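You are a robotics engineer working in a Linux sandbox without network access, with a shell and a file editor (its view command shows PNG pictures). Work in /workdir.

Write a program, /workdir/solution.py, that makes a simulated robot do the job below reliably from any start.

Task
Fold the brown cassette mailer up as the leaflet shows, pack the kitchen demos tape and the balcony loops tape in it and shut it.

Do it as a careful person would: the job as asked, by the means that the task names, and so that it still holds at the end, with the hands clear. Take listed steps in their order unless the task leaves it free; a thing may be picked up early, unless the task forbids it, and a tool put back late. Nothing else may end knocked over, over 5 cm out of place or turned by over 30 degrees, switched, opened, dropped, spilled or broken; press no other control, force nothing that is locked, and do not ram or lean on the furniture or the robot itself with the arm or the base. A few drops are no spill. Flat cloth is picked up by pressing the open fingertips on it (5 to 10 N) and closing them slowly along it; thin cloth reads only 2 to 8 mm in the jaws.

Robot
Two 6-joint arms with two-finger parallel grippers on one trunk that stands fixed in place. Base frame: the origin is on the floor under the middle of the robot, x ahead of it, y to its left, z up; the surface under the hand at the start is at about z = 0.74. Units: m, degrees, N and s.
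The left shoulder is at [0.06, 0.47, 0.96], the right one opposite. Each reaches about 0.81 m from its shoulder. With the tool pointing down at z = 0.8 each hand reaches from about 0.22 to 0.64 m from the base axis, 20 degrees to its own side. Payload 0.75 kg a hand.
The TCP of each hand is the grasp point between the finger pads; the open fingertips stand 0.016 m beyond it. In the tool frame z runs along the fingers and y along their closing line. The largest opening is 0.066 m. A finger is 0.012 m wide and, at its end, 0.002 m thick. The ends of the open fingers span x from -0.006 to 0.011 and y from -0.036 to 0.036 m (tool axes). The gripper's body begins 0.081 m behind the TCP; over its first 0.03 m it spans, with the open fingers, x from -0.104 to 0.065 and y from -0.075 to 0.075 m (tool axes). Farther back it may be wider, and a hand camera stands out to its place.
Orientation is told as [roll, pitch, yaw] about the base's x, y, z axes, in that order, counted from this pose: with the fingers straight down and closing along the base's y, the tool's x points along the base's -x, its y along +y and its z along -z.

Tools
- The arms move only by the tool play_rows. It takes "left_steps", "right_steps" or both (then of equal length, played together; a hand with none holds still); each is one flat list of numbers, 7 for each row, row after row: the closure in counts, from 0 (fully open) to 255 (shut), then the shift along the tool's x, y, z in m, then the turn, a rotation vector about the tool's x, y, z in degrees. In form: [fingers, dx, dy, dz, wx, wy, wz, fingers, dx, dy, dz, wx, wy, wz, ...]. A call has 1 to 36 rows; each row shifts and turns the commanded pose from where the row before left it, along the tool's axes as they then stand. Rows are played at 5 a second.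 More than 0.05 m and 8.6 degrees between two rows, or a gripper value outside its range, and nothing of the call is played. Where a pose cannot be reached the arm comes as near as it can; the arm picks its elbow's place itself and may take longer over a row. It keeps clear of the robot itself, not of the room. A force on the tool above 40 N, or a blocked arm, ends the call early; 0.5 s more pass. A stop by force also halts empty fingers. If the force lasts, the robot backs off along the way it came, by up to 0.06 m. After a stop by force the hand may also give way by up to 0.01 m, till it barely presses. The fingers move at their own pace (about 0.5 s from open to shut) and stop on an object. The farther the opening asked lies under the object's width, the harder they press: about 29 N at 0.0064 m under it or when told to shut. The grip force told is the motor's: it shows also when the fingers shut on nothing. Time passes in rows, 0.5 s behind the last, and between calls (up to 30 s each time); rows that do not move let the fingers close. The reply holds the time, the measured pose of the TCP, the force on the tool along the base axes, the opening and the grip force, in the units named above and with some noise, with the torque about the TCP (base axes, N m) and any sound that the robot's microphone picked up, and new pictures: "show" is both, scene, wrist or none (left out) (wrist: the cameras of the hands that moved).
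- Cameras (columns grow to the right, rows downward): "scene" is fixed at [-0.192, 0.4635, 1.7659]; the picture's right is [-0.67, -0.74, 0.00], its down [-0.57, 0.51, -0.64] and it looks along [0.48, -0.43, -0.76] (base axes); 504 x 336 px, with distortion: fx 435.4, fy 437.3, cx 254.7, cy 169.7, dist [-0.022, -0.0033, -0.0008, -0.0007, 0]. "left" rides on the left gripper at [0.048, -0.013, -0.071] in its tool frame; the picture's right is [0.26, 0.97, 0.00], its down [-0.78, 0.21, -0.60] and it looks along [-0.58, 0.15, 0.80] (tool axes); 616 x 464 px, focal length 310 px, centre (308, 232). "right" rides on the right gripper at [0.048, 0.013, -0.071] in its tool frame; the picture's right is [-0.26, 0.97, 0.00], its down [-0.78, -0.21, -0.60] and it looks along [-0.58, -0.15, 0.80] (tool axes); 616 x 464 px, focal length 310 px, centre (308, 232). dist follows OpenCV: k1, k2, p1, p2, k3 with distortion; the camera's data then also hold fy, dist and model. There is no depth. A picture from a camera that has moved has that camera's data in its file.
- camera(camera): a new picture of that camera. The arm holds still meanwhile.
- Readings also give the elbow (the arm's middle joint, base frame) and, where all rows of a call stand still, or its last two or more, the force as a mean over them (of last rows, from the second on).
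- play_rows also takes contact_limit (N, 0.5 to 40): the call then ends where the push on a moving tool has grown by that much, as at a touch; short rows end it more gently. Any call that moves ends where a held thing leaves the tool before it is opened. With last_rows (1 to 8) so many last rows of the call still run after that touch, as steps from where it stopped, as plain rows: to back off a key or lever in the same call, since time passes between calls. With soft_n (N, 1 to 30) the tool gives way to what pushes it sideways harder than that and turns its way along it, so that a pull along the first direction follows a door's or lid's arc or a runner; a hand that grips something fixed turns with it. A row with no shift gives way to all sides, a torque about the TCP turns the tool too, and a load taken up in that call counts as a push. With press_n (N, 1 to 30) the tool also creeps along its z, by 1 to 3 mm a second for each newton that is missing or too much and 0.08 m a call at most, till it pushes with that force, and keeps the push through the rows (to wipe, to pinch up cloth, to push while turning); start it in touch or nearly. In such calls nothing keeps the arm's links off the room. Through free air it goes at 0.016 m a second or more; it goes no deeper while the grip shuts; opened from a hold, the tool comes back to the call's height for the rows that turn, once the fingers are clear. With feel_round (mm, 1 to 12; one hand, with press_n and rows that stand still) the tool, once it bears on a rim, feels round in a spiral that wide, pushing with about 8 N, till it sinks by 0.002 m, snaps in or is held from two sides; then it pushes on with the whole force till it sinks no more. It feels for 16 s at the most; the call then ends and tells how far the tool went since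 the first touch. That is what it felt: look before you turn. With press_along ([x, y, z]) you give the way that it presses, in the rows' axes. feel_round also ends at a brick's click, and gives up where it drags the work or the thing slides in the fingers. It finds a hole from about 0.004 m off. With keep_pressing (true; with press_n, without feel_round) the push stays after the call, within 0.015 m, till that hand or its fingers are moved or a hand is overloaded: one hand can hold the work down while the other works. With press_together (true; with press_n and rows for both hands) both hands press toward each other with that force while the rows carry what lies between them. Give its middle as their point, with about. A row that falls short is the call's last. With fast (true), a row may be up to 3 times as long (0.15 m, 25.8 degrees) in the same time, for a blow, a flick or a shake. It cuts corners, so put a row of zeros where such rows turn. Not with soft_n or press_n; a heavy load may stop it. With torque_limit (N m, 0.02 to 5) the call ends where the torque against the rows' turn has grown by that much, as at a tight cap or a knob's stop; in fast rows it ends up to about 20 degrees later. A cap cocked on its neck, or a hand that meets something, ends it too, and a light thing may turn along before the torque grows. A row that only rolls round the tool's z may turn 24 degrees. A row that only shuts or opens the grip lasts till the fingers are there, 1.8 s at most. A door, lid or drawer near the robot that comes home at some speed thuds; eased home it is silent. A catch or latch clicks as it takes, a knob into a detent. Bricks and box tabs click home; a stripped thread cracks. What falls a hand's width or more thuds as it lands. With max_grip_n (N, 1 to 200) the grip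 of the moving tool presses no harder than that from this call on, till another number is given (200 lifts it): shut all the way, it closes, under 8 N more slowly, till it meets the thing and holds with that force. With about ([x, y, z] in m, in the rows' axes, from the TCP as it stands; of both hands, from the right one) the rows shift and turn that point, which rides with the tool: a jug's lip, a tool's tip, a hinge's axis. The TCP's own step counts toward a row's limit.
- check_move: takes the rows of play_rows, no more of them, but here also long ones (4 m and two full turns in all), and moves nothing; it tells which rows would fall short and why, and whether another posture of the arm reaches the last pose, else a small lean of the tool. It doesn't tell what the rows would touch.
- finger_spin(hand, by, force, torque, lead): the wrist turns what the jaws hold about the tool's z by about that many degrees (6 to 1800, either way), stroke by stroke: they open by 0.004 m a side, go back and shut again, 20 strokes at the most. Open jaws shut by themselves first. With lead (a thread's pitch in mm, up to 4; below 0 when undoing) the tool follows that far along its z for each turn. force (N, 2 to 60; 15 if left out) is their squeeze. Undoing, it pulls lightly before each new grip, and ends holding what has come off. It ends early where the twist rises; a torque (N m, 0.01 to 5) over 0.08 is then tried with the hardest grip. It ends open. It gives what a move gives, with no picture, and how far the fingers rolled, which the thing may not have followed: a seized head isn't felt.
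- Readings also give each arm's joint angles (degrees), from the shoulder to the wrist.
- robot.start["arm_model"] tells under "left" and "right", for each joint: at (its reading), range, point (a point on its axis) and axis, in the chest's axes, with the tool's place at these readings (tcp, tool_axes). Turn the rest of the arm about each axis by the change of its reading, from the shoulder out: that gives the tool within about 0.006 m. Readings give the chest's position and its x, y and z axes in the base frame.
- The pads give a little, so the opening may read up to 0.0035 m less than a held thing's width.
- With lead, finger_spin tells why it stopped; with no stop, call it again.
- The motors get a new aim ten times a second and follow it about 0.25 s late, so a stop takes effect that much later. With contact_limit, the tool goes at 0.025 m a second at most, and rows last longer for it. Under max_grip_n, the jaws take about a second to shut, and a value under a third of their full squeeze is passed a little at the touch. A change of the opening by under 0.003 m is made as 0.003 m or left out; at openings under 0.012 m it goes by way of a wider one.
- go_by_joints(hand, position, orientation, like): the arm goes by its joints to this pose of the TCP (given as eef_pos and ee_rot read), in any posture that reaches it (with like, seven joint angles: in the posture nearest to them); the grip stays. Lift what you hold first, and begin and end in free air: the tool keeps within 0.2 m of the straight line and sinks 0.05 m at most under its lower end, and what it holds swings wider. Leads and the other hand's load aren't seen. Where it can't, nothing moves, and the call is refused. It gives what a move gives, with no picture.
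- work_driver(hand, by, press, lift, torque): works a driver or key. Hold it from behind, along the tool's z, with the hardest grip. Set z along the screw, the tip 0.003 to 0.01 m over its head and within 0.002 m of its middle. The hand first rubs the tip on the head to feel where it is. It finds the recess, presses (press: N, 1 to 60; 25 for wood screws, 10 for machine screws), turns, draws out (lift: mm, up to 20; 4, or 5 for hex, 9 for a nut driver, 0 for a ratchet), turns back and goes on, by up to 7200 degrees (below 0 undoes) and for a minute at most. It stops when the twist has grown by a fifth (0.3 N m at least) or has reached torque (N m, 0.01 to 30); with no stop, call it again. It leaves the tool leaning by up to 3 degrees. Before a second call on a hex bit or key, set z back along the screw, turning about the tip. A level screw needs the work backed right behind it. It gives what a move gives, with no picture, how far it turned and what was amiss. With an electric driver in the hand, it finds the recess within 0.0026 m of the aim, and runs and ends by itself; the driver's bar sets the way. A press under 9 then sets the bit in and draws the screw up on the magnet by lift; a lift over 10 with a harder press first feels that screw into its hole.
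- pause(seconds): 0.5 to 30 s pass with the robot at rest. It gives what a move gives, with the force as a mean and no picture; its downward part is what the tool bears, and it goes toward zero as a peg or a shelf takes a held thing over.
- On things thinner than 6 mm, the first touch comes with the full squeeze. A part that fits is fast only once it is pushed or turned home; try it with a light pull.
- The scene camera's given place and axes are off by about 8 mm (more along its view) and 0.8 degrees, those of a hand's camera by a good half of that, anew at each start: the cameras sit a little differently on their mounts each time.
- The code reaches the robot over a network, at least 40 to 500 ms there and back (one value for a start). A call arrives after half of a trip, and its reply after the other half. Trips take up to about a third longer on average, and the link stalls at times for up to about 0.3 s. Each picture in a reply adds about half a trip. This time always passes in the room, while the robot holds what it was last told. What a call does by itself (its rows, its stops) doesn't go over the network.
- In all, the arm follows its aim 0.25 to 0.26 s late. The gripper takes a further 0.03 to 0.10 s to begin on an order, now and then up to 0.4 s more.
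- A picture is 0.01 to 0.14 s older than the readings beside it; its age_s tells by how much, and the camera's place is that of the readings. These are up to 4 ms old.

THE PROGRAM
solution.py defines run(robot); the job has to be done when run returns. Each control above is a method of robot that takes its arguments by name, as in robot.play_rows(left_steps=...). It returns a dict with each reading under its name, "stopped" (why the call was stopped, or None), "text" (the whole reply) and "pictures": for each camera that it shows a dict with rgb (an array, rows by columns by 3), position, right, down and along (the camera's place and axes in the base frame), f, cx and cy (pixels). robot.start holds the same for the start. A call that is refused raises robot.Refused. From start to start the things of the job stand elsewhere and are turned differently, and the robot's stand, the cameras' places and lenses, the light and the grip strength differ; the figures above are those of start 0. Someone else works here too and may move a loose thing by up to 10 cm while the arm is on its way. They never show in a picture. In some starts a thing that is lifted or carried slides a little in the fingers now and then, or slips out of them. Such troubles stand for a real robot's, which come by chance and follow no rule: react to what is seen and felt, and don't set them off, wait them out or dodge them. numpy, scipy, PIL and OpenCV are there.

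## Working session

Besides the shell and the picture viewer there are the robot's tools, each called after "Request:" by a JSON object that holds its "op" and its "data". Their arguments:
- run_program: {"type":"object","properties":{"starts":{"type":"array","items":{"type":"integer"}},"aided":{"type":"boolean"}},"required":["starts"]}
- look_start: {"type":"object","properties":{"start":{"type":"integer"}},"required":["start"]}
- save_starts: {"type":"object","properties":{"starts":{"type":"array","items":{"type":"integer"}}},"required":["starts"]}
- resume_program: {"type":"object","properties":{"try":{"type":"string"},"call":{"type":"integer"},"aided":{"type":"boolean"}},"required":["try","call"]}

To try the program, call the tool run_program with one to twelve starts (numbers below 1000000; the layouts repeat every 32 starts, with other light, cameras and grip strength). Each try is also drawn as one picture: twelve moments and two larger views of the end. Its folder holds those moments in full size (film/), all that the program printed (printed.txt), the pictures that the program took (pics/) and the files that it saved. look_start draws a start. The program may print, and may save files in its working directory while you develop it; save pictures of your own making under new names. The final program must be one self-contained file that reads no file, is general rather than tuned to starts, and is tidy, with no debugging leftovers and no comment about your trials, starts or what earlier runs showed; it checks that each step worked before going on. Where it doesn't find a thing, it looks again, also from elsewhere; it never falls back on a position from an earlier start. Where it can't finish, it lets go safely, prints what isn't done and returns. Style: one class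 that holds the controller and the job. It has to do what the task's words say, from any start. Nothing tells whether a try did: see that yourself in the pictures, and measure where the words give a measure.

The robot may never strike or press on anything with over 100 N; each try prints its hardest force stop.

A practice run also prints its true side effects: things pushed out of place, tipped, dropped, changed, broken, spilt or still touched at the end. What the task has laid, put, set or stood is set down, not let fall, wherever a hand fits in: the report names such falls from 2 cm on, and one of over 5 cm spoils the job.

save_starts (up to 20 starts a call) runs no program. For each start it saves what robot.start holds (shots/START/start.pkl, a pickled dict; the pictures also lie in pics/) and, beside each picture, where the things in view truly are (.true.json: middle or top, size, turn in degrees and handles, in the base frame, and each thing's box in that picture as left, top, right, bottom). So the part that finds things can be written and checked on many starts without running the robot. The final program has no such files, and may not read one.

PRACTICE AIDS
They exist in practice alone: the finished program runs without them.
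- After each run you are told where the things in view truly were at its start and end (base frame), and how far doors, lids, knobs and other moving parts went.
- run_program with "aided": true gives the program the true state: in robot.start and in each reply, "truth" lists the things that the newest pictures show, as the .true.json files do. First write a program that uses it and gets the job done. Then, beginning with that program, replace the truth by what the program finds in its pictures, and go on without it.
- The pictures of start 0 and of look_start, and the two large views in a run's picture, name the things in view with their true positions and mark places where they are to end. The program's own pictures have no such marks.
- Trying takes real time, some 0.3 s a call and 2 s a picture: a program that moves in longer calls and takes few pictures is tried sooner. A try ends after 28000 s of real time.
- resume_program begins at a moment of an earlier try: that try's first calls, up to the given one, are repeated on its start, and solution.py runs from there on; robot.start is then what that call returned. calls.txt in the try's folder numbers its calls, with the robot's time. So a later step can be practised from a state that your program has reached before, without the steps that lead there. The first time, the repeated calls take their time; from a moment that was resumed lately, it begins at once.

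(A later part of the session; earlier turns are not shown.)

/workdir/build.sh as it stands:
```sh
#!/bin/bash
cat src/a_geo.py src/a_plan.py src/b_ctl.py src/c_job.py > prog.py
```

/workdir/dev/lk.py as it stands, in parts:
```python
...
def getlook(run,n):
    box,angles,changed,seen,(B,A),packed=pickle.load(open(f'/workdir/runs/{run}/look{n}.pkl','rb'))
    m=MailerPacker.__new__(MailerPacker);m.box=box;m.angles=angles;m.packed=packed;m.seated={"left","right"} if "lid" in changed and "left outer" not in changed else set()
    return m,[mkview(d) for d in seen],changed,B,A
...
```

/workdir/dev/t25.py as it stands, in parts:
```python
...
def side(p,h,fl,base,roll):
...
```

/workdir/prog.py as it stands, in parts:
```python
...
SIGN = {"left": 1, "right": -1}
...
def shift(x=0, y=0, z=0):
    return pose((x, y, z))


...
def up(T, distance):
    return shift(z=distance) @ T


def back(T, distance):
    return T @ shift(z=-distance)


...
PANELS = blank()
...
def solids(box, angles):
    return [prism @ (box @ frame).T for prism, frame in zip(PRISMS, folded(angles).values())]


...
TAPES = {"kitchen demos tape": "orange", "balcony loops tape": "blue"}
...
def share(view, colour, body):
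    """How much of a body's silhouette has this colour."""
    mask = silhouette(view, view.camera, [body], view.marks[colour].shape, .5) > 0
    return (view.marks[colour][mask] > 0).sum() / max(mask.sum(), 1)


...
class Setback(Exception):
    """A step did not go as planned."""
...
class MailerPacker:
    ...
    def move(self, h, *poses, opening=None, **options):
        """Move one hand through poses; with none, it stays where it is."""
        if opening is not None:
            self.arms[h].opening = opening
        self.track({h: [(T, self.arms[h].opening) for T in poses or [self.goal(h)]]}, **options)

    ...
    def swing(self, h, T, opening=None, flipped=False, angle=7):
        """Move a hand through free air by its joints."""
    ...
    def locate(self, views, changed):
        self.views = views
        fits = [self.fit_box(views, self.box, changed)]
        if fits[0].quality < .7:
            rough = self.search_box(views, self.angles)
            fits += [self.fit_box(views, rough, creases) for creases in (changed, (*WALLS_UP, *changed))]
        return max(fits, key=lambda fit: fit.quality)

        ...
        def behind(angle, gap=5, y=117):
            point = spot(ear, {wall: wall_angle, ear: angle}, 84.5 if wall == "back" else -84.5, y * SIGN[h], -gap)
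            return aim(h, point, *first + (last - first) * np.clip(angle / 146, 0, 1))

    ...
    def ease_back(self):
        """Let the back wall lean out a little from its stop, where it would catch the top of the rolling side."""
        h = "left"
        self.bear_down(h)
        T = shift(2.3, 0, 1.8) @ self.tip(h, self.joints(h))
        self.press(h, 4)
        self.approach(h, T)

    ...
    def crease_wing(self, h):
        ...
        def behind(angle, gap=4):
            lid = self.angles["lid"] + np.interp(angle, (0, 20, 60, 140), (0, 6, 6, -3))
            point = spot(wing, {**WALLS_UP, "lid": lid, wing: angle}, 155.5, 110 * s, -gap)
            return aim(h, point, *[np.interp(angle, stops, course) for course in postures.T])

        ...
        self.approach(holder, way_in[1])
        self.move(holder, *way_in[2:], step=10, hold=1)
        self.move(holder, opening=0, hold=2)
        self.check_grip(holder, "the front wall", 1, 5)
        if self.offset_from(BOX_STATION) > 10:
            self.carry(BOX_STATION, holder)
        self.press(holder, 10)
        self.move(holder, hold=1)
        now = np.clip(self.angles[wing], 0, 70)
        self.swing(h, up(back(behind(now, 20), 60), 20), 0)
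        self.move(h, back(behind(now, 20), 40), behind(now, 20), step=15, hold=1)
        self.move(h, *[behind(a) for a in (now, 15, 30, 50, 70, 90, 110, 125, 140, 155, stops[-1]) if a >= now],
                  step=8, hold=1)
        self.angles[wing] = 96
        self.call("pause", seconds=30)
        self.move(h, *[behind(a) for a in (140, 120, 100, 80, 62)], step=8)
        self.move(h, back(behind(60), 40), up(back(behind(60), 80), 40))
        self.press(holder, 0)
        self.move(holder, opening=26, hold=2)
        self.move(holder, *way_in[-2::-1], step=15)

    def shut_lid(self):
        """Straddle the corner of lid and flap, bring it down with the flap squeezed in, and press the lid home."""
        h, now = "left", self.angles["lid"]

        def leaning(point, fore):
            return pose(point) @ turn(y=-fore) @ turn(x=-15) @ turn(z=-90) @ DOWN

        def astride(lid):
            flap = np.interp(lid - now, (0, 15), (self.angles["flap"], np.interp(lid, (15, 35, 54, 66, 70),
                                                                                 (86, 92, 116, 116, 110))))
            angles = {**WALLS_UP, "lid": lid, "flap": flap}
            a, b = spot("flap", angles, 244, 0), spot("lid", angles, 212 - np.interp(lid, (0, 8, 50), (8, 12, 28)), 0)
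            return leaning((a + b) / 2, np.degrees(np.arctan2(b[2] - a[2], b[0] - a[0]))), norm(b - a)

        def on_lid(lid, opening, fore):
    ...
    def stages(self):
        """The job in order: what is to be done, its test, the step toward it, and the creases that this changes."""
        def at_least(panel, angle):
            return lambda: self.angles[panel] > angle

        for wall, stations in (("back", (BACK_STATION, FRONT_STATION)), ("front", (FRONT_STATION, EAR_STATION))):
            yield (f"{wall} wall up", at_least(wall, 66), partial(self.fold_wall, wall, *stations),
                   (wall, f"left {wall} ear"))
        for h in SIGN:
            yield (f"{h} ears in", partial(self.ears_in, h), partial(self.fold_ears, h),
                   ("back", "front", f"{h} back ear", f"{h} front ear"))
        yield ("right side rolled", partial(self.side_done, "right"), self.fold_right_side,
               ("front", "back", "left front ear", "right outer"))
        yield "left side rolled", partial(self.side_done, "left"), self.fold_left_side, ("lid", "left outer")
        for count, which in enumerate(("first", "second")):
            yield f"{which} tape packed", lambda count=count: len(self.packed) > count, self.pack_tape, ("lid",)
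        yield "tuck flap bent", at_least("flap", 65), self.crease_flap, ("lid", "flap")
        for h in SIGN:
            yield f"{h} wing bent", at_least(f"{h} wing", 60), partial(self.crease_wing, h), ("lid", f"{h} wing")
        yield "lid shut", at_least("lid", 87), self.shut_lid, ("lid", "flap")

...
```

View /workdir/m.png

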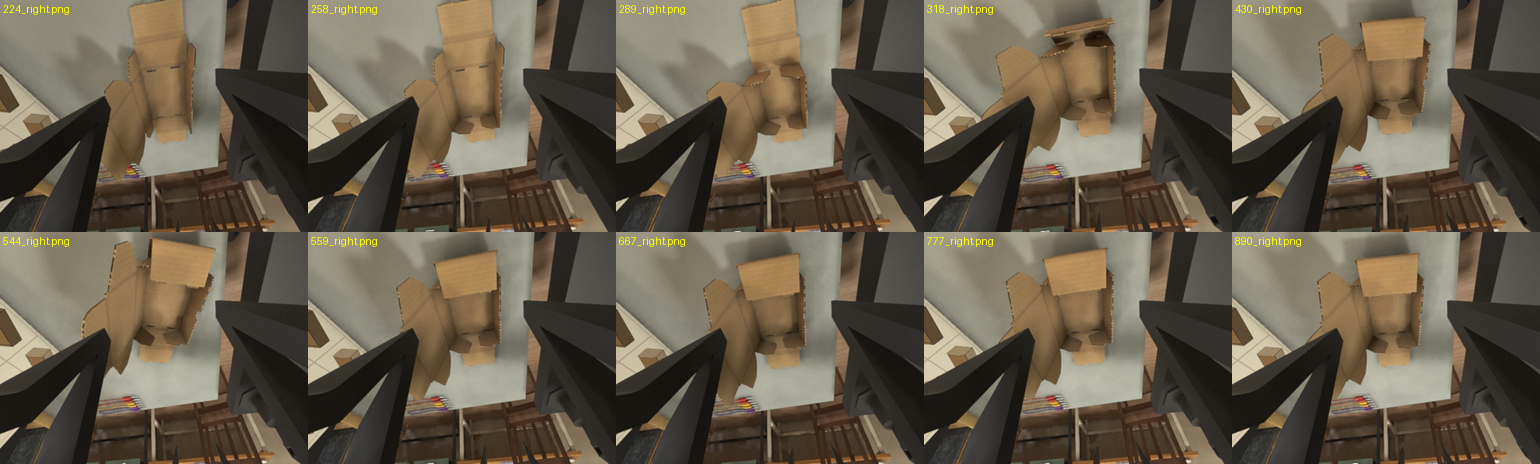

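```bash
cd /workdir; python3 - <<'E'
p='src/c_job.py';s=open(p).read()
def rep(a,b):
    global s
    assert s.count(a)==1,a
    s=s.replace(a,b)
rep('shift(2.3, 0, 1.8)','shift(2.7, 0, 2.4)')
rep('''        now = np.clip(self.angles[wing], 0, 70)
        self.swing(h, up(back(behind(now, 20), 60), 20), 0)
        self.move(h, back(behind(now, 20), 40), behind(now, 20), step=15, hold=1)
        self.move(h, *[behind(a) for a in (now, 15, 30, 50, 70, 90, 110, 125, 140, 155, stops[-1]) if a >= now],
                  step=8, hold=1)
''','''        self.swing(h, up(back(behind(0, 20), 60), 20), 0)
        self.move(h, back(behind(0, 20), 40), behind(0, 20), step=15, hold=1)
        self.move(h, *[behind(a) for a in (0, 15, 30, 50, 70, 90, 110, 125, 140, 155, stops[-1])], step=8, hold=1)
''')
rep('''    def shut_lid(self):
''','''    def wing_bent(self, h):
        """A bent wing is gone from the outline, and hides the top tape from the camera on its side."""
        wing, view = f"{h} wing", next(view for view in self.views if view.hand == h)
        square = solids(self.box, self.angles | {wing: 85})[list(PANELS).index(wing)]
        return self.angles[wing] > 60 and share(view, TAPES[self.packed[-1]], square) < .06

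    def wing_out(self):
        return min(self.angles[f"{h} wing"] for h in SIGN) < 35

    def lid_shut(self):
        return self.angles["lid"] > 87 and not self.wing_out()

    def shut_lid(self):
''')
rep('''        h, now = "left", self.angles["lid"]

''','''        h, now = "left", self.angles["lid"]
        if self.wing_out():
            raise Setback("a wing stands outside the box")

''')
rep('''at_least(f"{h} wing", 60), partial(self.crease_wing, h), ("lid", f"{h} wing")''','''partial(self.wing_bent, h), partial(self.crease_wing, h), ("lid", f"{h} wing")''')
rep('''at_least("lid", 87), self.shut_lid, ("lid", "flap")''','''self.lid_shut, self.shut_lid, ("lid", "flap", "left wing", "right wing")''')
open(p,'w').write(s)
E
./build.sh; awk 'length>120' prog.py; python3 -m pyflakes prog.py; cat > /tmp/w2.py <<'E'
import sys;sys.path.insert(0,'/workdir/dev')
from lk import *
for run,ks in (('106_start121',(471,491,513,536,555)),('106_start122',(477,496,514)),('106_start117',(503,522))):
    for k in ks:
        m,views,changed,B,A=getlook(run,k)
        if m.angles['lid']==90: changed=("lid","flap","left wing","right wing")
        fit=m.locate(views,changed);m.box,m.angles=fit.box,fit.angles
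        print(run,k,m.wing_bent('left'),m.wing_bent('right'),m.lid_shut(),m.wing_out())
E
timeout 60 python3 /tmp/w2.py; timeout 60 python3 dev/mock2.py 3 2>&1 | tail -8; diff prog.py solution.py
```

```text
106_start121 471 False False False True
106_start121 491 True False False True
106_start121 513 True False False True
106_start121 536 True True False False
106_start121 555 True True True False
106_start122 477 True False False True
106_start122 496 True True False False
106_start122 514 True True True False
106_start117 503 True True False False
106_start117 522 True True True False
    ~~^^^^^^^^^^^^^^^^^^^^^^^^
  File "/workdir/dev/mock2.py", line 119, in go
    if done(): break
       ~~~~^^
  File "/workdir/prog.py", line 1482, in wing_bent
    wing, view = f"{h} wing", next(view for view in self.views if view.hand == h)
                              ~~~~^^^^^^^^^^^^^^^^^^^^^^^^^^^^^^^^^^^^^^^^^^^^^^^
StopIteration
311,316d310
< def share(view, colour, body):
<     """How much of a body's silhouette has this colour."""
<     mask = silhouette(view, view.camera, [body], view.marks[colour].shape, .5) > 0
<     return (view.marks[colour][mask] > 0).sum() / max(mask.sum(), 1)
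< 
< 
1084c1078
<         T = shift(2.7, 0, 2.4) @ self.tip(h, self.joints(h))
---
>         T = shift(2.3, 0, 1.8) @ self.tip(h, self.joints(h))
1469,1471c1463,1467
<         self.swing(h, up(back(behind(0, 20), 60), 20), 0)
<         self.move(h, back(behind(0, 20), 40), behind(0, 20), step=15, hold=1)
<         self.move(h, *[behind(a) for a in (0, 15, 30, 50, 70, 90, 110, 125, 140, 155, stops[-1])], step=8, hold=1)
---
>         now = np.clip(self.angles[wing], 0, 70)
>         self.swing(h, up(back(behind(now, 20), 60), 20), 0)
>         self.move(h, back(behind(now, 20), 40), behind(now, 20), step=15, hold=1)
>         self.move(h, *[behind(a) for a in (now, 15, 30, 50, 70, 90, 110, 125, 140, 155, stops[-1]) if a >= now],
>                   step=8, hold=1)
1480,1491d1475
<     def wing_bent(self, h):
<         """A bent wing is gone from the outline, and hides the top tape from the camera on its side."""
<         wing, view = f"{h} wing", next(view for view in self.views if view.hand == h)
<         square = solids(self.box, self.angles | {wing: 85})[list(PANELS).index(wing)]
<         return self.angles[wing] > 60 and share(view, TAPES[self.packed[-1]], square) < .06
< 
<     def wing_out(self):
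<         return min(self.angles[f"{h} wing"] for h in SIGN) < 35
< 
<     def lid_shut(self):
<         return self.angles["lid"] > 87 and not self.wing_out()
< 
1495,1496d1478
<         if self.wing_out():
<             raise Setback("a wing stands outside the box")
1551,1552c1533,1534
<             yield f"{h} wing bent", partial(self.wing_bent, h), partial(self.crease_wing, h), ("lid", f"{h} wing")
<         yield "lid shut", self.lid_shut, self.shut_lid, ("lid", "flap", "left wing", "right wing")
---
>             yield f"{h} wing bent", at_least(f"{h} wing", 60), partial(self.crease_wing, h), ("lid", f"{h} wing")
>         yield "lid shut", at_least("lid", 87), self.shut_lid, ("lid", "flap")
python3.13: No module named pyflakes
```

```bash
cd /workdir; cp solution.py /tmp/solution_109.py; cp prog.py solution.py; python3 -c "import solution"
```

```text
(no output)
```

Request:
{"op": "run_program", "data": {"starts": [142,143,144,145,146,147,148,149,150,151,152,153], "aided": false}}

```text
start 142: the program ran to its end; ended at 1902 s after 824 calls; force stops 0; side effects: none; picture: runs/110_start142/film.png
truly, at the start (base frame, m): brown cassette mailer middle [0.309, 0.098, 0.742], turned -114.0 degrees; kitchen demos tape middle [0.387, -0.113, 0.785], turned -97.0 degrees; brown cassette mailer inside top [0.313, 0.096, 0.743], turned -114.0 degrees; balcony loops tape middle [0.377, -0.193, 0.784], turned -97.0 degrees; tape stand middle [0.382, -0.153, 0.754], turned -97.0 degrees; brown cassette mailer right back ear middle [0.34, -0.029, 0.742], turned to -0.0 degrees (shut 90.0, open 0.0); brown cassette mailer right lid wing middle [0.418, -0.054, 0.742], turned to -0.1 degrees (shut 90.0, open 0.0); brown cassette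 mailer right inner wall middle [0.236, -0.063, 0.742], turned to 0.0 degrees (shut 90.0, open 0.0); brown cassette mailer right wall top middle [0.25, -0.034, 0.742], turned to 0.0 degrees (shut 90.0, open 0.0); brown cassette mailer right outer wall middle [0.263, -0.005, 0.742], turned to 0.0 degrees (shut 90.0, open 0.0); brown cassette mailer front wall middle [0.235, 0.131, 0.742], turned to 0.0 degrees (shut 90.0, open 0.0); brown cassette mailer back wall middle [0.383, 0.064, 0.742], turned to 0.0 degrees (shut 90.0, open 0.0); brown cassette mailer lid middle [0.456, 0.031, 0.742], turned to -0.1 degrees (shut 90.0, open 0.0); brown cassette mailer right front ear middle [0.194, 0.037, 0.742], turned to -0.0 degrees (shut 90.0, open 0.0); brown cassette mailer left front ear middle [0.278, 0.224, 0.742], turned to 0.0 degrees (shut 90.0, open 0.0); brown cassette mailer left outer wall middle [0.355, 0.2, 0.742], turned to -0.0 degrees (shut 90.0, open 0.0)
truly, at the end (base frame, m): brown cassette mailer middle [0.345, 0.132, 0.741], turned -98.0 degrees; kitchen demos tape middle [0.384, -0.111, 0.784], turned -96.0 degrees; brown cassette mailer inside top [0.349, 0.131, 0.743], turned -98.0 degrees; balcony loops tape middle [0.377, -0.191, 0.784], turned -96.0 degrees; brown cassette mailer right lid wing middle [0.408, 0.029, 0.848], turned to -1.5 degrees (shut 90.0, open 0.0); brown cassette mailer tuck flap middle [0.437, 0.119, 0.922], turned to 0.0 degrees (shut 90.0, open 0.0); brown cassette mailer left lid wing middle [0.434, 0.213, 0.848], turned to 0.1 degrees (shut 90.0, open 0.0); brown cassette mailer right inner wall middle [0.332, 0.04, 0.805], turned to 71.8 degrees (shut 90.0, open 0.0); brown cassette mailer right wall top middle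 [0.328, 0.014, 0.791], turned to 34.4 degrees (shut 90.0, open 0.0); brown cassette mailer lid middle [0.421, 0.121, 0.848], turned to 0.8 degrees (shut 90.0, open 0.0); brown cassette mailer left front ear middle [0.325, 0.217, 0.771], turned to 85.9 degrees (shut 90.0, open 0.0); brown cassette mailer right back ear middle [0.369, 0.044, 0.774], turned to 81.0 degrees (shut 90.0, open 0.0); brown cassette mailer right front ear middle [0.302, 0.055, 0.771], turned to 85.9 degrees (shut 90.0, open 0.0); brown cassette mailer right outer wall middle [0.331, 0.031, 0.764], turned to 51.9 degrees (shut 90.0, open 0.0); brown cassette mailer left back ear middle [0.393, 0.21, 0.774], turned to 80.2 degrees (shut 90.0, open 0.0); brown cassette mailer left wall top middle [0.365, 0.275, 0.747], turned to 0.1 degrees (shut 90.0, open 0.0)
truly, parts that move: brown cassette mailer right back ear turns from 90 (shut) to 0 (open) degrees: -0 at the start, -0.7 to 136.1 on the way, 81 at the end; brown cassette mailer right lid wing turns from 90 (shut) to 0 (open) degrees: -0.1 at the start, -1.5 to 0.3 on the way, -1.5 at the end; brown cassette mailer right inner wall turns from 90 (shut) to 0 (open) degrees: 0 at the start, -0.2 to 122.7 on the way, 71.8 at the end; brown cassette mailer right wall top turns from 90 (shut) to 0 (open) degrees: 0 at the start, -0.1 to 64 on the way, 34.4 at the end; brown cassette mailer right outer wall turns from 90 (shut) to 0 (open) degrees: 0 at the start, 0 to 90.5 on the way, 51.9 at the end; brown cassette mailer front wall turns from 90 (shut) to 0 (open) degrees: 0 at the start, 0 to 144.6 on the way, 86.2 at the end; brown cassette mailer back wall turns from 90 (shut) to 0 (open) degrees: 0 at the start, -0.1 to 133.4 on the way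, 76.8 at the end; brown cassette mailer lid turns from 90 (shut) to 0 (open) degrees: -0.1 at the start, -0.8 to 0.8 on the way, 0.8 at the end
Setback: the right inner wall did not click home
Setback: the right inner wall did not click home
Setback: the right inner wall did not click home
Setback: the right inner wall did not click home
Setback: the right inner wall did not click home
Stopped: it did not work in several tries. Not done: right side rolled, left side rolled, first tape packed, second tape packed, tuck flap bent, left wing bent, right wing bent, lid shut.

start 143: the program ran to its end; ended at 1506 s after 512 calls; force stops 0; side effects: none; picture: runs/110_start143/film.png
truly, at the start (base frame, m): brown cassette mailer middle [0.301, 0.057, 0.741], turned -89.0 degrees; kitchen demos tape middle [0.389, -0.227, 0.784], turned -93.0 degrees; brown cassette mailer inside top [0.305, 0.057, 0.743], turned -89.0 degrees; balcony loops tape middle [0.384, -0.307, 0.784], turned -93.0 degrees; brown cassette mailer back wall middle [0.383, 0.058, 0.741], turned to -0.0 degrees (shut 90.0, open 0.0); brown cassette mailer right back ear middle [0.382, -0.045, 0.741], turned to 0.0 degrees (shut 90.0, open 0.0); brown cassette mailer left back ear middle [0.38, 0.161, 0.741], turned to 0.0 degrees (shut 90.0, open 0.0); brown cassette mailer lid middle [0.463, 0.058, 0.741], turned to -0.0 degrees (shut 90.0, open 0.0); brown cassette mailer right outer wall middle [0.302, -0.056, 0.741], turned to -0.0 degrees (shut 90.0, open 0.0); brown cassette mailer left outer wall middle [0.3, 0.169, 0.741], turned to -0.0 degrees (shut 90.0, open 0.0); brown cassette mailer front wall middle [0.22, 0.056, 0.741], turned to -0.0 degrees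 (shut 90.0, open 0.0); brown cassette mailer right lid wing middle [0.464, -0.035, 0.741], turned to 0.0 degrees (shut 90.0, open 0.0); brown cassette mailer right wall top middle [0.303, -0.088, 0.741], turned to 0.0 degrees (shut 90.0, open 0.0); brown cassette mailer left lid wing middle [0.462, 0.152, 0.741], turned to 0.0 degrees (shut 90.0, open 0.0); brown cassette mailer left wall top middle [0.3, 0.202, 0.741], turned to 0.0 degrees (shut 90.0, open 0.0); brown cassette mailer right front ear middle [0.222, -0.047, 0.741], turned to -0.0 degrees (shut 90.0, open 0.0)
truly, at the end (base frame, m): brown cassette mailer left wall top middle [0.372, 0.201, 0.8], turned to 90.2 degrees (shut 90.0, open 0.0); brown cassette mailer right wall top middle [0.341, 0.043, 0.8], turned to 90.3 degrees (shut 90.0, open 0.0); brown cassette mailer left lid wing middle [0.371, 0.19, 0.776], turned to 95.6 degrees (shut 90.0, open 0.0); brown cassette mailer left outer wall middle [0.373, 0.204, 0.771], turned to 89.5 degrees (shut 90.0, open 0.0); brown cassette mailer right lid wing middle [0.344, 0.053, 0.776], turned to 95.6 degrees (shut 90.0, open 0.0); brown cassette mailer left inner wall middle [0.371, 0.197, 0.771], turned to 89.1 degrees (shut 90.0, open 0.0); brown cassette mailer right outer wall middle [0.34, 0.04, 0.771], turned to 89.5 degrees (shut 90.0, open 0.0); brown cassette mailer right inner wall middle [0.342, 0.047, 0.771], turned to 88.9 degrees (shut 90.0, open 0.0); brown cassette mailer lid middle [0.357, 0.122, 0.797], turned to 91.5 degrees (shut 90.0, open 0.0); brown cassette mailer front wall middle [0.305, 0.132, 0.77], turned to 89.3 degrees (shut 90.0, open 0.0); brown cassette mailer tuck flap middle [0.307, 0.132, 0.769], turned to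 88.1 degrees (shut 90.0, open 0.0); brown cassette mailer back wall middle [0.407, 0.112, 0.771], turned to 91.1 degrees (shut 90.0, open 0.0); tape stand middle [0.386, -0.269, 0.753], turned -93.0 degrees
truly, parts that move: brown cassette mailer back wall turns from 90 (shut) to 0 (open) degrees: -0 at the start, -0.1 to 133 on the way, 91.1 at the end; brown cassette mailer right back ear turns from 90 (shut) to 0 (open) degrees: 0 at the start, -0.4 to 132.7 on the way, 89.5 at the end; brown cassette mailer left back ear turns from 90 (shut) to 0 (open) degrees: 0 at the start, -21 to 144.6 on the way, 89.5 at the end; brown cassette mailer lid turns from 90 (shut) to 0 (open) degrees: -0 at the start, -4.5 to 91.5 on the way, 91.5 at the end; brown cassette mailer right outer wall turns from 90 (shut) to 0 (open) degrees: -0 at the start, -0 to 90.5 on the way, 89.5 at the end; brown cassette mailer left outer wall turns from 90 (shut) to 0 (open) degrees: -0 at the start, -0 to 90.4 on the way, 89.5 at the end; brown cassette mailer front wall turns from 90 (shut) to 0 (open) degrees: -0 at the start, -0 to 142.8 on the way, 89.3 at the end; brown cassette mailer right lid wing turns from 90 (shut) to 0 (open) degrees: 0 at the start, -2.9 to 159.6 on the way, 95.6 at the end
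Done: both tapes are packed and the mailer is shut.

start 144: the program ran to its end; ended at 1403 s after 509 calls; force stops 0; side effects: none; picture: runs/110_start144/film.png
truly, at the start (base frame, m): brown cassette mailer middle [0.265, 0.158, 0.742], turned -114.0 degrees; kitchen demos tape middle [0.382, -0.051, 0.785], turned -81.0 degrees; brown cassette mailer inside top [0.269, 0.156, 0.743], turned -114.0 degrees; balcony loops tape middle [0.395, -0.13, 0.784], turned -81.0 degrees; brown cassette mailer left back ear middle [0.38, 0.22, 0.742], turned to -0.0 degrees (shut 90.0, open 0.0); brown cassette mailer left lid wing middle [0.451, 0.178, 0.742], turned to -0.0 degrees (shut 90.0, open 0.0); brown cassette mailer left wall top middle [0.323, 0.29, 0.742], turned to 0.0 degrees (shut 90.0, open 0.0); brown cassette mailer left inner wall middle [0.336, 0.319, 0.742], turned to 0.0 degrees (shut 90.0, open 0.0); brown cassette mailer left outer wall middle [0.31, 0.261, 0.742], turned to 0.0 degrees (shut 90.0, open 0.0); brown cassette mailer lid middle [0.413, 0.093, 0.742], turned to -0.0 degrees (shut 90.0, open 0.0); brown cassette mailer back wall middle [0.34, 0.125, 0.742], turned to -0.0 degrees (shut 90.0, open 0.0); brown cassette mailer tuck flap middle [0.483, 0.062, 0.742], turned to 0.0 degrees (shut 90.0, open 0.0); mailer leaflet middle [0.7, 0.198, 0.873], turned -96.0 degrees; brown cassette mailer right back ear middle [0.297, 0.031, 0.742], turned to 0.0 degrees (shut 90.0, open 0.0); brown cassette mailer left front ear middle [0.233, 0.284, 0.742], turned to 0.0 degrees (shut 90.0, open 0.0); brown cassette mailer right inner wall middle [0.194, -0.004, 0.742], turned to -0.0 degrees (shut 90.0, open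 0.0)
truly, at the end (base frame, m): brown cassette mailer right wall top middle [0.339, 0.043, 0.799], turned to 90.8 degrees (shut 90.0, open 0.0); brown cassette mailer left wall top middle [0.369, 0.201, 0.799], turned to 91.6 degrees (shut 90.0, open 0.0); brown cassette mailer right lid wing middle [0.342, 0.054, 0.776], turned to 99.0 degrees (shut 90.0, open 0.0); brown cassette mailer right outer wall middle [0.338, 0.04, 0.771], turned to 89.5 degrees (shut 90.0, open 0.0); brown cassette mailer left lid wing middle [0.368, 0.191, 0.776], turned to 95.1 degrees (shut 90.0, open 0.0); brown cassette mailer right inner wall middle [0.34, 0.047, 0.771], turned to 88.5 degrees (shut 90.0, open 0.0); brown cassette mailer left outer wall middle [0.37, 0.204, 0.771], turned to 89.5 degrees (shut 90.0, open 0.0); brown cassette mailer left inner wall middle [0.369, 0.197, 0.771], turned to 87.7 degrees (shut 90.0, open 0.0); brown cassette mailer lid middle [0.355, 0.122, 0.797], turned to 91.5 degrees (shut 90.0, open 0.0); brown cassette mailer front wall middle [0.302, 0.132, 0.77], turned to 89.3 degrees (shut 90.0, open 0.0); brown cassette mailer tuck flap middle [0.305, 0.132, 0.769], turned to 88.1 degrees (shut 90.0, open 0.0); tape stand middle [0.388, -0.092, 0.753], turned -81.0 degrees; brown cassette mailer back wall middle [0.405, 0.112, 0.771], turned to 91.1 degrees (shut 90.0, open 0.0); mailer leaflet middle [0.7, 0.198, 0.873], turned -96.0 degrees; blue synth plug middle [0.52, -0.256, 0.747], turned -90.0 degrees; blue synth plug middle [0.52, -0.281, 0.747], turned -90.0 degrees
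truly, parts that move: brown cassette mailer left back ear turns from 90 (shut) to 0 (open) degrees: -0 at the start, -21.6 to 139.9 on the way, 89.5 at the end; brown cassette mailer left lid wing turns from 90 (shut) to 0 (open) degrees: -0 at the start, -2.2 to 162.2 on the way, 95.1 at the end; brown cassette mailer left wall top turns from 90 (shut) to 0 (open) degrees: 0 at the start, 0 to 99.4 on the way, 91.6 at the end; brown cassette mailer left inner wall turns from 90 (shut) to 0 (open) degrees: 0 at the start, -0.1 to 110.4 on the way, 87.7 at the end; brown cassette mailer left outer wall turns from 90 (shut) to 0 (open) degrees: 0 at the start, 0 to 90.4 on the way, 89.5 at the end; brown cassette mailer lid turns from 90 (shut) to 0 (open) degrees: -0 at the start, -3.9 to 91.5 on the way, 91.5 at the end; brown cassette mailer back wall turns from 90 (shut) to 0 (open) degrees: -0 at the start, -0.2 to 133.3 on the way, 91.1 at the end; brown cassette mailer tuck flap turns from 90 (shut) to 0 (open) degrees: 0 at the start, -0.1 to 129.4 on the way, 88.1 at the end
Done: both tapes are packed and the mailer is shut.

start 145: the program ran to its end; ended at 1447 s after 529 calls; force stops 0; side effects: none; picture: runs/110_start145/film.png
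truly, at the start (base frame, m): brown cassette mailer middle [0.285, 0.139, 0.741], turned -70.0 degrees; kitchen demos tape middle [0.367, -0.111, 0.784], turned -73.0 degrees; brown cassette mailer inside top [0.289, 0.14, 0.743], turned -70.0 degrees; balcony loops tape middle [0.391, -0.188, 0.784], turned -73.0 degrees; brown cassette mailer left lid wing middle [0.406, 0.281, 0.741], turned to 0.0 degrees (shut 90.0, open 0.0); brown cassette mailer lid middle [0.437, 0.193, 0.741], turned to -0.0 degrees (shut 90.0, open 0.0); brown cassette mailer back wall middle [0.362, 0.166, 0.741], turned to -0.0 degrees (shut 90.0, open 0.0); brown cassette mailer left back ear middle [0.326, 0.263, 0.741], turned to 0.0 degrees (shut 90.0, open 0.0); brown cassette mailer tuck flap middle [0.509, 0.219, 0.741], turned to -0.0 degrees (shut 90.0, open 0.0); brown cassette mailer right lid wing middle [0.469, 0.106, 0.741], turned to 0.0 degrees (shut 90.0, open 0.0); brown cassette mailer left outer wall middle [0.247, 0.245, 0.741], turned to -0.0 degrees (shut 90.0, open 0.0); brown cassette mailer right back ear middle [0.395, 0.069, 0.741], turned to 0.0 degrees (shut 90.0, open 0.0); brown cassette mailer left wall top middle [0.236, 0.276, 0.741], turned to 0.0 degrees (shut 90.0, open 0.0); brown cassette mailer left inner wall middle [0.226, 0.305, 0.741], turned to 0.0 degrees (shut 90.0, open 0.0); brown cassette mailer right outer wall middle [0.323, 0.033, 0.741], turned to -0.0 degrees (shut 90.0, open 0.0); brown cassette mailer left front ear middle [0.175, 0.209, 0.741], turned to -0.0 degrees (shut 90.0, open 0.0)
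truly, at the end (base frame, m): brown cassette mailer left wall top middle [0.362, 0.201, 0.8], turned to 88.6 degrees (shut 90.0, open 0.0); brown cassette mailer right wall top middle [0.33, 0.044, 0.8], turned to 89.9 degrees (shut 90.0, open 0.0); brown cassette mailer left lid wing middle [0.361, 0.191, 0.776], turned to 97.0 degrees (shut 90.0, open 0.0); brown cassette mailer left outer wall middle [0.363, 0.205, 0.771], turned to 89.5 degrees (shut 90.0, open 0.0); brown cassette mailer right lid wing middle [0.333, 0.055, 0.776], turned to 99.0 degrees (shut 90.0, open 0.0); brown cassette mailer left inner wall middle [0.361, 0.198, 0.771], turned to 90.7 degrees (shut 90.0, open 0.0); brown cassette mailer right outer wall middle [0.329, 0.041, 0.771], turned to 89.5 degrees (shut 90.0, open 0.0); brown cassette mailer right inner wall middle [0.331, 0.048, 0.771], turned to 89.4 degrees (shut 90.0, open 0.0); brown cassette mailer lid middle [0.346, 0.123, 0.797], turned to 91.4 degrees (shut 90.0, open 0.0); brown cassette mailer front wall middle [0.294, 0.133, 0.77], turned to 89.3 degrees (shut 90.0, open 0.0); brown cassette mailer tuck flap middle [0.297, 0.133, 0.769], turned to 88.1 degrees (shut 90.0, open 0.0); brown cassette mailer back wall middle [0.397, 0.112, 0.771], turned to 91.2 degrees (shut 90.0, open 0.0); tape stand middle [0.379, -0.15, 0.753], turned -73.0 degrees; blue synth plug middle [0.52, -0.305, 0.747], turned -90.0 degrees
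truly, parts that move: brown cassette mailer left lid wing turns from 90 (shut) to 0 (open) degrees: 0 at the start, -1.8 to 166.6 on the way, 97 at the end; brown cassette mailer lid turns from 90 (shut) to 0 (open) degrees: -0 at the start, -4 to 91.5 on the way, 91.4 at the end; brown cassette mailer back wall turns from 90 (shut) to 0 (open) degrees: -0 at the start, -0.2 to 131 on the way, 91.2 at the end; brown cassette mailer left back ear turns from 90 (shut) to 0 (open) degrees: 0 at the start, -21.4 to 147.6 on the way, 89.5 at the end; brown cassette mailer tuck flap turns from 90 (shut) to 0 (open) degrees: -0 at the start, -0.8 to 130.3 on the way, 88.1 at the end; brown cassette mailer right lid wing turns from 90 (shut) to 0 (open) degrees: 0 at the start, -2.7 to 165 on the way, 99 at the end; brown cassette mailer left outer wall turns from 90 (shut) to 0 (open) degrees: -0 at the start, -0 to 90.4 on the way, 89.5 at the end; brown cassette mailer right back ear turns from 90 (shut) to 0 (open) degrees: 0 at the start, -0.1 to 134.9 on the way, 89.5 at the end
Done: both tapes are packed and the mailer is shut.

start 146: the program ran to its end; ended at 1596 s after 536 calls; force stops 0; side effects: none; picture: runs/110_start146/film.png
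truly, at the start (base frame, m): brown cassette mailer middle [0.341, 0.133, 0.741], turned -87.0 degrees; kitchen demos tape middle [0.363, -0.178, 0.784], turned -75.0 degrees; brown cassette mailer inside top [0.345, 0.133, 0.743], turned -87.0 degrees; balcony loops tape middle [0.384, -0.255, 0.784], turned -75.0 degrees; brown cassette mailer front wall middle [0.26, 0.128, 0.741], turned to 0.0 degrees (shut 90.0, open 0.0); brown cassette mailer back wall middle [0.423, 0.138, 0.741], turned to -0.0 degrees (shut 90.0, open 0.0); brown cassette mailer right outer wall middle [0.348, 0.021, 0.741], turned to -0.0 degrees (shut 90.0, open 0.0); brown cassette mailer right front ear middle [0.268, 0.025, 0.741], turned to -0.0 degrees (shut 90.0, open 0.0); brown cassette mailer left outer wall middle [0.334, 0.245, 0.741], turned to -0.0 degrees (shut 90.0, open 0.0); brown cassette mailer left front ear middle [0.255, 0.231, 0.741], turned to -0.0 degrees (shut 90.0, open 0.0); brown cassette mailer right back ear middle [0.427, 0.035, 0.741], turned to 0.0 degrees (shut 90.0, open 0.0); brown cassette mailer right wall top middle [0.35, -0.012, 0.741], turned to 0.0 degrees (shut 90.0, open 0.0); brown cassette mailer left back ear middle [0.415, 0.241, 0.741], turned to 0.0 degrees (shut 90.0, open 0.0); brown cassette mailer left wall top middle [0.332, 0.278, 0.741], turned to 0.0 degrees (shut 90.0, open 0.0); brown cassette mailer right inner wall middle [0.352, -0.043, 0.741], turned to 0.0 degrees (shut 90.0, open 0.0); tape stand middle [0.374, -0.217, 0.753], turned -75.0 degrees
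truly, at the end (base frame, m): brown cassette mailer left wall top middle [0.375, 0.202, 0.8], turned to 88.1 degrees (shut 90.0, open 0.0); brown cassette mailer right wall top middle [0.346, 0.044, 0.799], turned to 91.8 degrees (shut 90.0, open 0.0); brown cassette mailer left lid wing middle [0.374, 0.191, 0.776], turned to 96.4 degrees (shut 90.0, open 0.0); brown cassette mailer left outer wall middle [0.376, 0.205, 0.771], turned to 89.5 degrees (shut 90.0, open 0.0); brown cassette mailer left inner wall middle [0.374, 0.198, 0.771], turned to 91.1 degrees (shut 90.0, open 0.0); brown cassette mailer right lid wing middle [0.349, 0.054, 0.776], turned to 95.4 degrees (shut 90.0, open 0.0); brown cassette mailer right outer wall middle [0.345, 0.04, 0.771], turned to 89.5 degrees (shut 90.0, open 0.0); brown cassette mailer right inner wall middle [0.347, 0.047, 0.771], turned to 87.5 degrees (shut 90.0, open 0.0); brown cassette mailer lid middle [0.361, 0.123, 0.797], turned to 91.5 degrees (shut 90.0, open 0.0); brown cassette mailer front wall middle [0.308, 0.132, 0.77], turned to 89.3 degrees (shut 90.0, open 0.0); brown cassette mailer tuck flap middle [0.311, 0.132, 0.769], turned to 88.1 degrees (shut 90.0, open 0.0); brown cassette mailer back wall middle [0.412, 0.113, 0.771], turned to 91.1 degrees (shut 90.0, open 0.0); tape stand middle [0.374, -0.217, 0.753], turned -75.0 degrees
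truly, parts that move: brown cassette mailer front wall turns from 90 (shut) to 0 (open) degrees: 0 at the start, -0.2 to 142.6 on the way, 89.3 at the end; brown cassette mailer back wall turns from 90 (shut) to 0 (open) degrees: -0 at the start, -0.1 to 131.6 on the way, 91.1 at the end; brown cassette mailer right outer wall turns from 90 (shut) to 0 (open) degrees: -0 at the start, -0 to 90.3 on the way, 89.5 at the end; brown cassette mailer right front ear turns from 90 (shut) to 0 (open) degrees: -0 at the start, -13.3 to 141.3 on the way, 89.4 at the end; brown cassette mailer left outer wall turns from 90 (shut) to 0 (open) degrees: -0 at the start, -0 to 90.4 on the way, 89.5 at the end; brown cassette mailer left front ear turns from 90 (shut) to 0 (open) degrees: -0 at the start, -26 to 143.5 on the way, 89.4 at the end; brown cassette mailer right back ear turns from 90 (shut) to 0 (open) degrees: 0 at the start, 0 to 134.6 on the way, 89.4 at the end; brown cassette mailer right wall top turns from 90 (shut) to 0 (open) degrees: 0 at the start, -0.3 to 94.2 on the way, 91.8 at the end
Done: both tapes are packed and the mailer is shut.

start 147: the program ran to its end; ended at 1607 s after 600 calls; force stops 0; side effects: none; picture: runs/110_start147/film.png
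truly, at the start (base frame, m): brown cassette mailer middle [0.328, 0.07, 0.741], turned -113.0 degrees; kitchen demos tape middle [0.434, -0.173, 0.784], turned -87.0 degrees; brown cassette mailer inside top [0.331, 0.069, 0.743], turned -113.0 degrees; balcony loops tape middle [0.438, -0.253, 0.784], turned -87.0 degrees; tape stand middle [0.436, -0.213, 0.753], turned -87.0 degrees; brown cassette mailer left outer wall middle [0.371, 0.174, 0.741], turned to -0.0 degrees (shut 90.0, open 0.0); brown cassette mailer left front ear middle [0.294, 0.196, 0.741], turned to -0.0 degrees (shut 90.0, open 0.0); brown cassette mailer front wall middle [0.253, 0.102, 0.741], turned to 0.0 degrees (shut 90.0, open 0.0); brown cassette mailer left wall top middle [0.384, 0.204, 0.741], turned to 0.0 degrees (shut 90.0, open 0.0); brown cassette mailer left back ear middle [0.441, 0.134, 0.741], turned to 0.0 degrees (shut 90.0, open 0.0); brown cassette mailer back wall middle [0.403, 0.039, 0.741], turned to -0.0 degrees (shut 90.0, open 0.0); brown cassette mailer left inner wall middle [0.396, 0.233, 0.741], turned to 0.0 degrees (shut 90.0, open 0.0); brown cassette mailer right lid wing middle [0.441, -0.078, 0.741], turned to 0.0 degrees (shut 90.0, open 0.0); brown cassette mailer right outer wall middle [0.284, -0.033, 0.741], turned to -0.0 degrees (shut 90.0, open 0.0); brown cassette mailer left lid wing middle [0.513, 0.094, 0.741], turned to 0.0 degrees (shut 90.0, open 0.0); brown cassette mailer right front ear middle [0.214, 0.007, 0.741], turned to -0.0 degrees (shut 90.0, open 0.0)
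truly, at the end (base frame, m): brown cassette mailer right wall top middle [0.345, 0.03, 0.799], turned to 91.1 degrees (shut 90.0, open 0.0); brown cassette mailer left wall top middle [0.381, 0.187, 0.799], turned to 91.4 degrees (shut 90.0, open 0.0); brown cassette mailer right lid wing middle [0.348, 0.039, 0.776], turned to 94.4 degrees (shut 90.0, open 0.0); brown cassette mailer left lid wing middle [0.379, 0.176, 0.776], turned to 97.1 degrees (shut 90.0, open 0.0); brown cassette mailer right outer wall middle [0.345, 0.027, 0.771], turned to 89.5 degrees (shut 90.0, open 0.0); brown cassette mailer right inner wall middle [0.346, 0.034, 0.771], turned to 88.2 degrees (shut 90.0, open 0.0); brown cassette mailer left outer wall middle [0.382, 0.19, 0.771], turned to 89.5 degrees (shut 90.0, open 0.0); brown cassette mailer left inner wall middle [0.38, 0.183, 0.771], turned to 87.9 degrees (shut 90.0, open 0.0); brown cassette mailer lid middle [0.363, 0.108, 0.797], turned to 91.4 degrees (shut 90.0, open 0.0); brown cassette mailer front wall middle [0.312, 0.12, 0.77], turned to 89.3 degrees (shut 90.0, open 0.0); brown cassette mailer tuck flap middle [0.314, 0.119, 0.769], turned to 88.1 degrees (shut 90.0, open 0.0); brown cassette mailer back wall middle [0.414, 0.097, 0.771], turned to 91.2 degrees (shut 90.0, open 0.0); tape stand middle [0.436, -0.213, 0.753], turned -87.0 degrees; mailer leaflet middle [0.749, 0.117, 0.873], turned -95.0 degrees
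truly, parts that move: brown cassette mailer left outer wall turns from 90 (shut) to 0 (open) degrees: -0 at the start, -0.1 to 90.4 on the way, 89.5 at the end; brown cassette mailer left front ear turns from 90 (shut) to 0 (open) degrees: -0 at the start, -28.9 to 145.9 on the way, 89.4 at the end; brown cassette mailer front wall turns from 90 (shut) to 0 (open) degrees: 0 at the start, 0 to 143.2 on the way, 89.3 at the end; brown cassette mailer left wall top turns from 90 (shut) to 0 (open) degrees: 0 at the start, 0 to 99.3 on the way, 91.4 at the end; brown cassette mailer left back ear turns from 90 (shut) to 0 (open) degrees: 0 at the start, -20.6 to 144.1 on the way, 89.5 at the end; brown cassette mailer back wall turns from 90 (shut) to 0 (open) degrees: -0 at the start, -0.2 to 133.9 on the way, 91.2 at the end; brown cassette mailer left inner wall turns from 90 (shut) to 0 (open) degrees: 0 at the start, 0 to 106.8 on the way, 87.9 at the end; brown cassette mailer right lid wing turns from 90 (shut) to 0 (open) degrees: 0 at the start, -2.8 to 157.5 on the way, 94.4 at the end
Done: both tapes are packed and the mailer is shut.

start 148: the program ran to its end; ended at 1468 s after 529 calls; force stops 0; side effects: none; picture: runs/110_start148/film.png
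truly, at the start (base frame, m): brown cassette mailer middle [0.36, -0.019, 0.741], turned -93.0 degrees; kitchen demos tape middle [0.441, -0.266, 0.784], turned -83.0 degrees; brown cassette mailer inside top [0.364, -0.019, 0.743], turned -93.0 degrees; balcony loops tape middle [0.451, -0.345, 0.784], turned -83.0 degrees; tape stand middle [0.446, -0.305, 0.753], turned -83.0 degrees; brown cassette mailer front wall middle [0.279, -0.015, 0.741], turned to 0.0 degrees (shut 90.0, open 0.0); brown cassette mailer left front ear middle [0.285, 0.088, 0.741], turned to -0.0 degrees (shut 90.0, open 0.0); brown cassette mailer left outer wall middle [0.366, 0.093, 0.741], turned to -0.0 degrees (shut 90.0, open 0.0); brown cassette mailer right inner wall middle [0.352, -0.195, 0.741], turned to 0.0 degrees (shut 90.0, open 0.0); brown cassette mailer left wall top middle [0.367, 0.126, 0.741], turned to 0.0 degrees (shut 90.0, open 0.0); brown cassette mailer right wall top middle [0.354, -0.164, 0.741], turned to 0.0 degrees (shut 90.0, open 0.0); brown cassette mailer right front ear middle [0.276, -0.118, 0.741], turned to -0.0 degrees (shut 90.0, open 0.0); brown cassette mailer left inner wall middle [0.369, 0.158, 0.741], turned to 0.0 degrees (shut 90.0, open 0.0); brown cassette mailer back wall middle [0.442, -0.023, 0.741], turned to -0.0 degrees (shut 90.0, open 0.0); brown cassette mailer left back ear middle [0.445, 0.08, 0.741], turned to 0.0 degrees (shut 90.0, open 0.0); brown cassette mailer right outer wall middle [0.355, -0.131, 0.741], turned to -0.0 degrees (shut 90.0, open 0.0)
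truly, at the end (base frame, m): brown cassette mailer left wall top middle [0.374, 0.201, 0.799], turned to 90.5 degrees (shut 90.0, open 0.0); brown cassette mailer right wall top middle [0.347, 0.043, 0.8], turned to 88.3 degrees (shut 90.0, open 0.0); brown cassette mailer left lid wing middle [0.373, 0.191, 0.776], turned to 94.6 degrees (shut 90.0, open 0.0); brown cassette mailer left outer wall middle [0.375, 0.205, 0.771], turned to 89.5 degrees (shut 90.0, open 0.0); brown cassette mailer left inner wall middle [0.373, 0.198, 0.771], turned to 88.8 degrees (shut 90.0, open 0.0); brown cassette mailer right lid wing middle [0.35, 0.054, 0.776], turned to 96.6 degrees (shut 90.0, open 0.0); brown cassette mailer right outer wall middle [0.347, 0.04, 0.771], turned to 89.5 degrees (shut 90.0, open 0.0); brown cassette mailer right inner wall middle [0.348, 0.047, 0.771], turned to 91.0 degrees (shut 90.0, open 0.0); brown cassette mailer lid middle [0.361, 0.122, 0.797], turned to 91.5 degrees (shut 90.0, open 0.0); brown cassette mailer front wall middle [0.309, 0.131, 0.77], turned to 89.3 degrees (shut 90.0, open 0.0); brown cassette mailer tuck flap middle [0.312, 0.131, 0.769], turned to 88.1 degrees (shut 90.0, open 0.0); brown cassette mailer back wall middle [0.412, 0.114, 0.771], turned to 91.1 degrees (shut 90.0, open 0.0); tape stand middle [0.446, -0.306, 0.753], turned -83.0 degrees
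truly, parts that move: brown cassette mailer front wall turns from 90 (shut) to 0 (open) degrees: 0 at the start, 0 to 143.5 on the way, 89.3 at the end; brown cassette mailer left front ear turns from 90 (shut) to 0 (open) degrees: -0 at the start, -28.5 to 146.3 on the way, 89.4 at the end; brown cassette mailer left outer wall turns from 90 (shut) to 0 (open) degrees: -0 at the start, -0 to 90.4 on the way, 89.5 at the end; brown cassette mailer right inner wall turns from 90 (shut) to 0 (open) degrees: 0 at the start, -0.3 to 106.9 on the way, 91 at the end; brown cassette mailer left wall top turns from 90 (shut) to 0 (open) degrees: 0 at the start, -0.1 to 99.1 on the way, 90.5 at the end; brown cassette mailer right wall top turns from 90 (shut) to 0 (open) degrees: 0 at the start, -0.1 to 94.3 on the way, 88.3 at the end; brown cassette mailer right front ear turns from 90 (shut) to 0 (open) degrees: -0 at the start, -14.6 to 143.4 on the way, 89.4 at the end; brown cassette mailer left inner wall turns from 90 (shut) to 0 (open) degrees: 0 at the start, -0.1 to 108.8 on the way, 88.8 at the end
Done: both tapes are packed and the mailer is shut.

start 149: the program ran to its end; ended at 1498 s after 517 calls; force stops 0; side effects: none; picture: runs/110_start149/film.png
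truly, at the start (base frame, m): brown cassette mailer middle [0.314, 0.203, 0.741], turned -70.0 degrees; kitchen demos tape middle [0.35, -0.066, 0.784], turned -93.0 degrees; brown cassette mailer inside top [0.318, 0.204, 0.743], turned -70.0 degrees; balcony loops tape middle [0.345, -0.146, 0.784], turned -93.0 degrees; brown cassette mailer left lid wing middle [0.435, 0.345, 0.741], turned to 0.0 degrees (shut 90.0, open 0.0); tape stand middle [0.347, -0.106, 0.753], turned -93.0 degrees; brown cassette mailer lid middle [0.466, 0.257, 0.741], turned to -0.0 degrees (shut 90.0, open 0.0); brown cassette mailer left back ear middle [0.355, 0.327, 0.741], turned to 0.0 degrees (shut 90.0, open 0.0); brown cassette mailer right inner wall middle [0.374, 0.037, 0.741], turned to 0.0 degrees (shut 90.0, open 0.0); brown cassette mailer tuck flap middle [0.538, 0.283, 0.741], turned to -0.0 degrees (shut 90.0, open 0.0); brown cassette mailer back wall middle [0.391, 0.23, 0.741], turned to -0.0 degrees (shut 90.0, open 0.0); brown cassette mailer right wall top middle [0.363, 0.066, 0.741], turned to 0.0 degrees (shut 90.0, open 0.0); brown cassette mailer right outer wall middle [0.352, 0.097, 0.741], turned to -0.0 degrees (shut 90.0, open 0.0); brown cassette mailer right front ear middle [0.274, 0.079, 0.741], turned to -0.0 degrees (shut 90.0, open 0.0); brown cassette mailer left outer wall middle [0.276, 0.309, 0.741], turned to -0.0 degrees (shut 90.0, open 0.0); brown cassette mailer right lid wing middle [0.498, 0.17, 0.741], turned to 0.0 degrees (shut 90.0, open 0.0)
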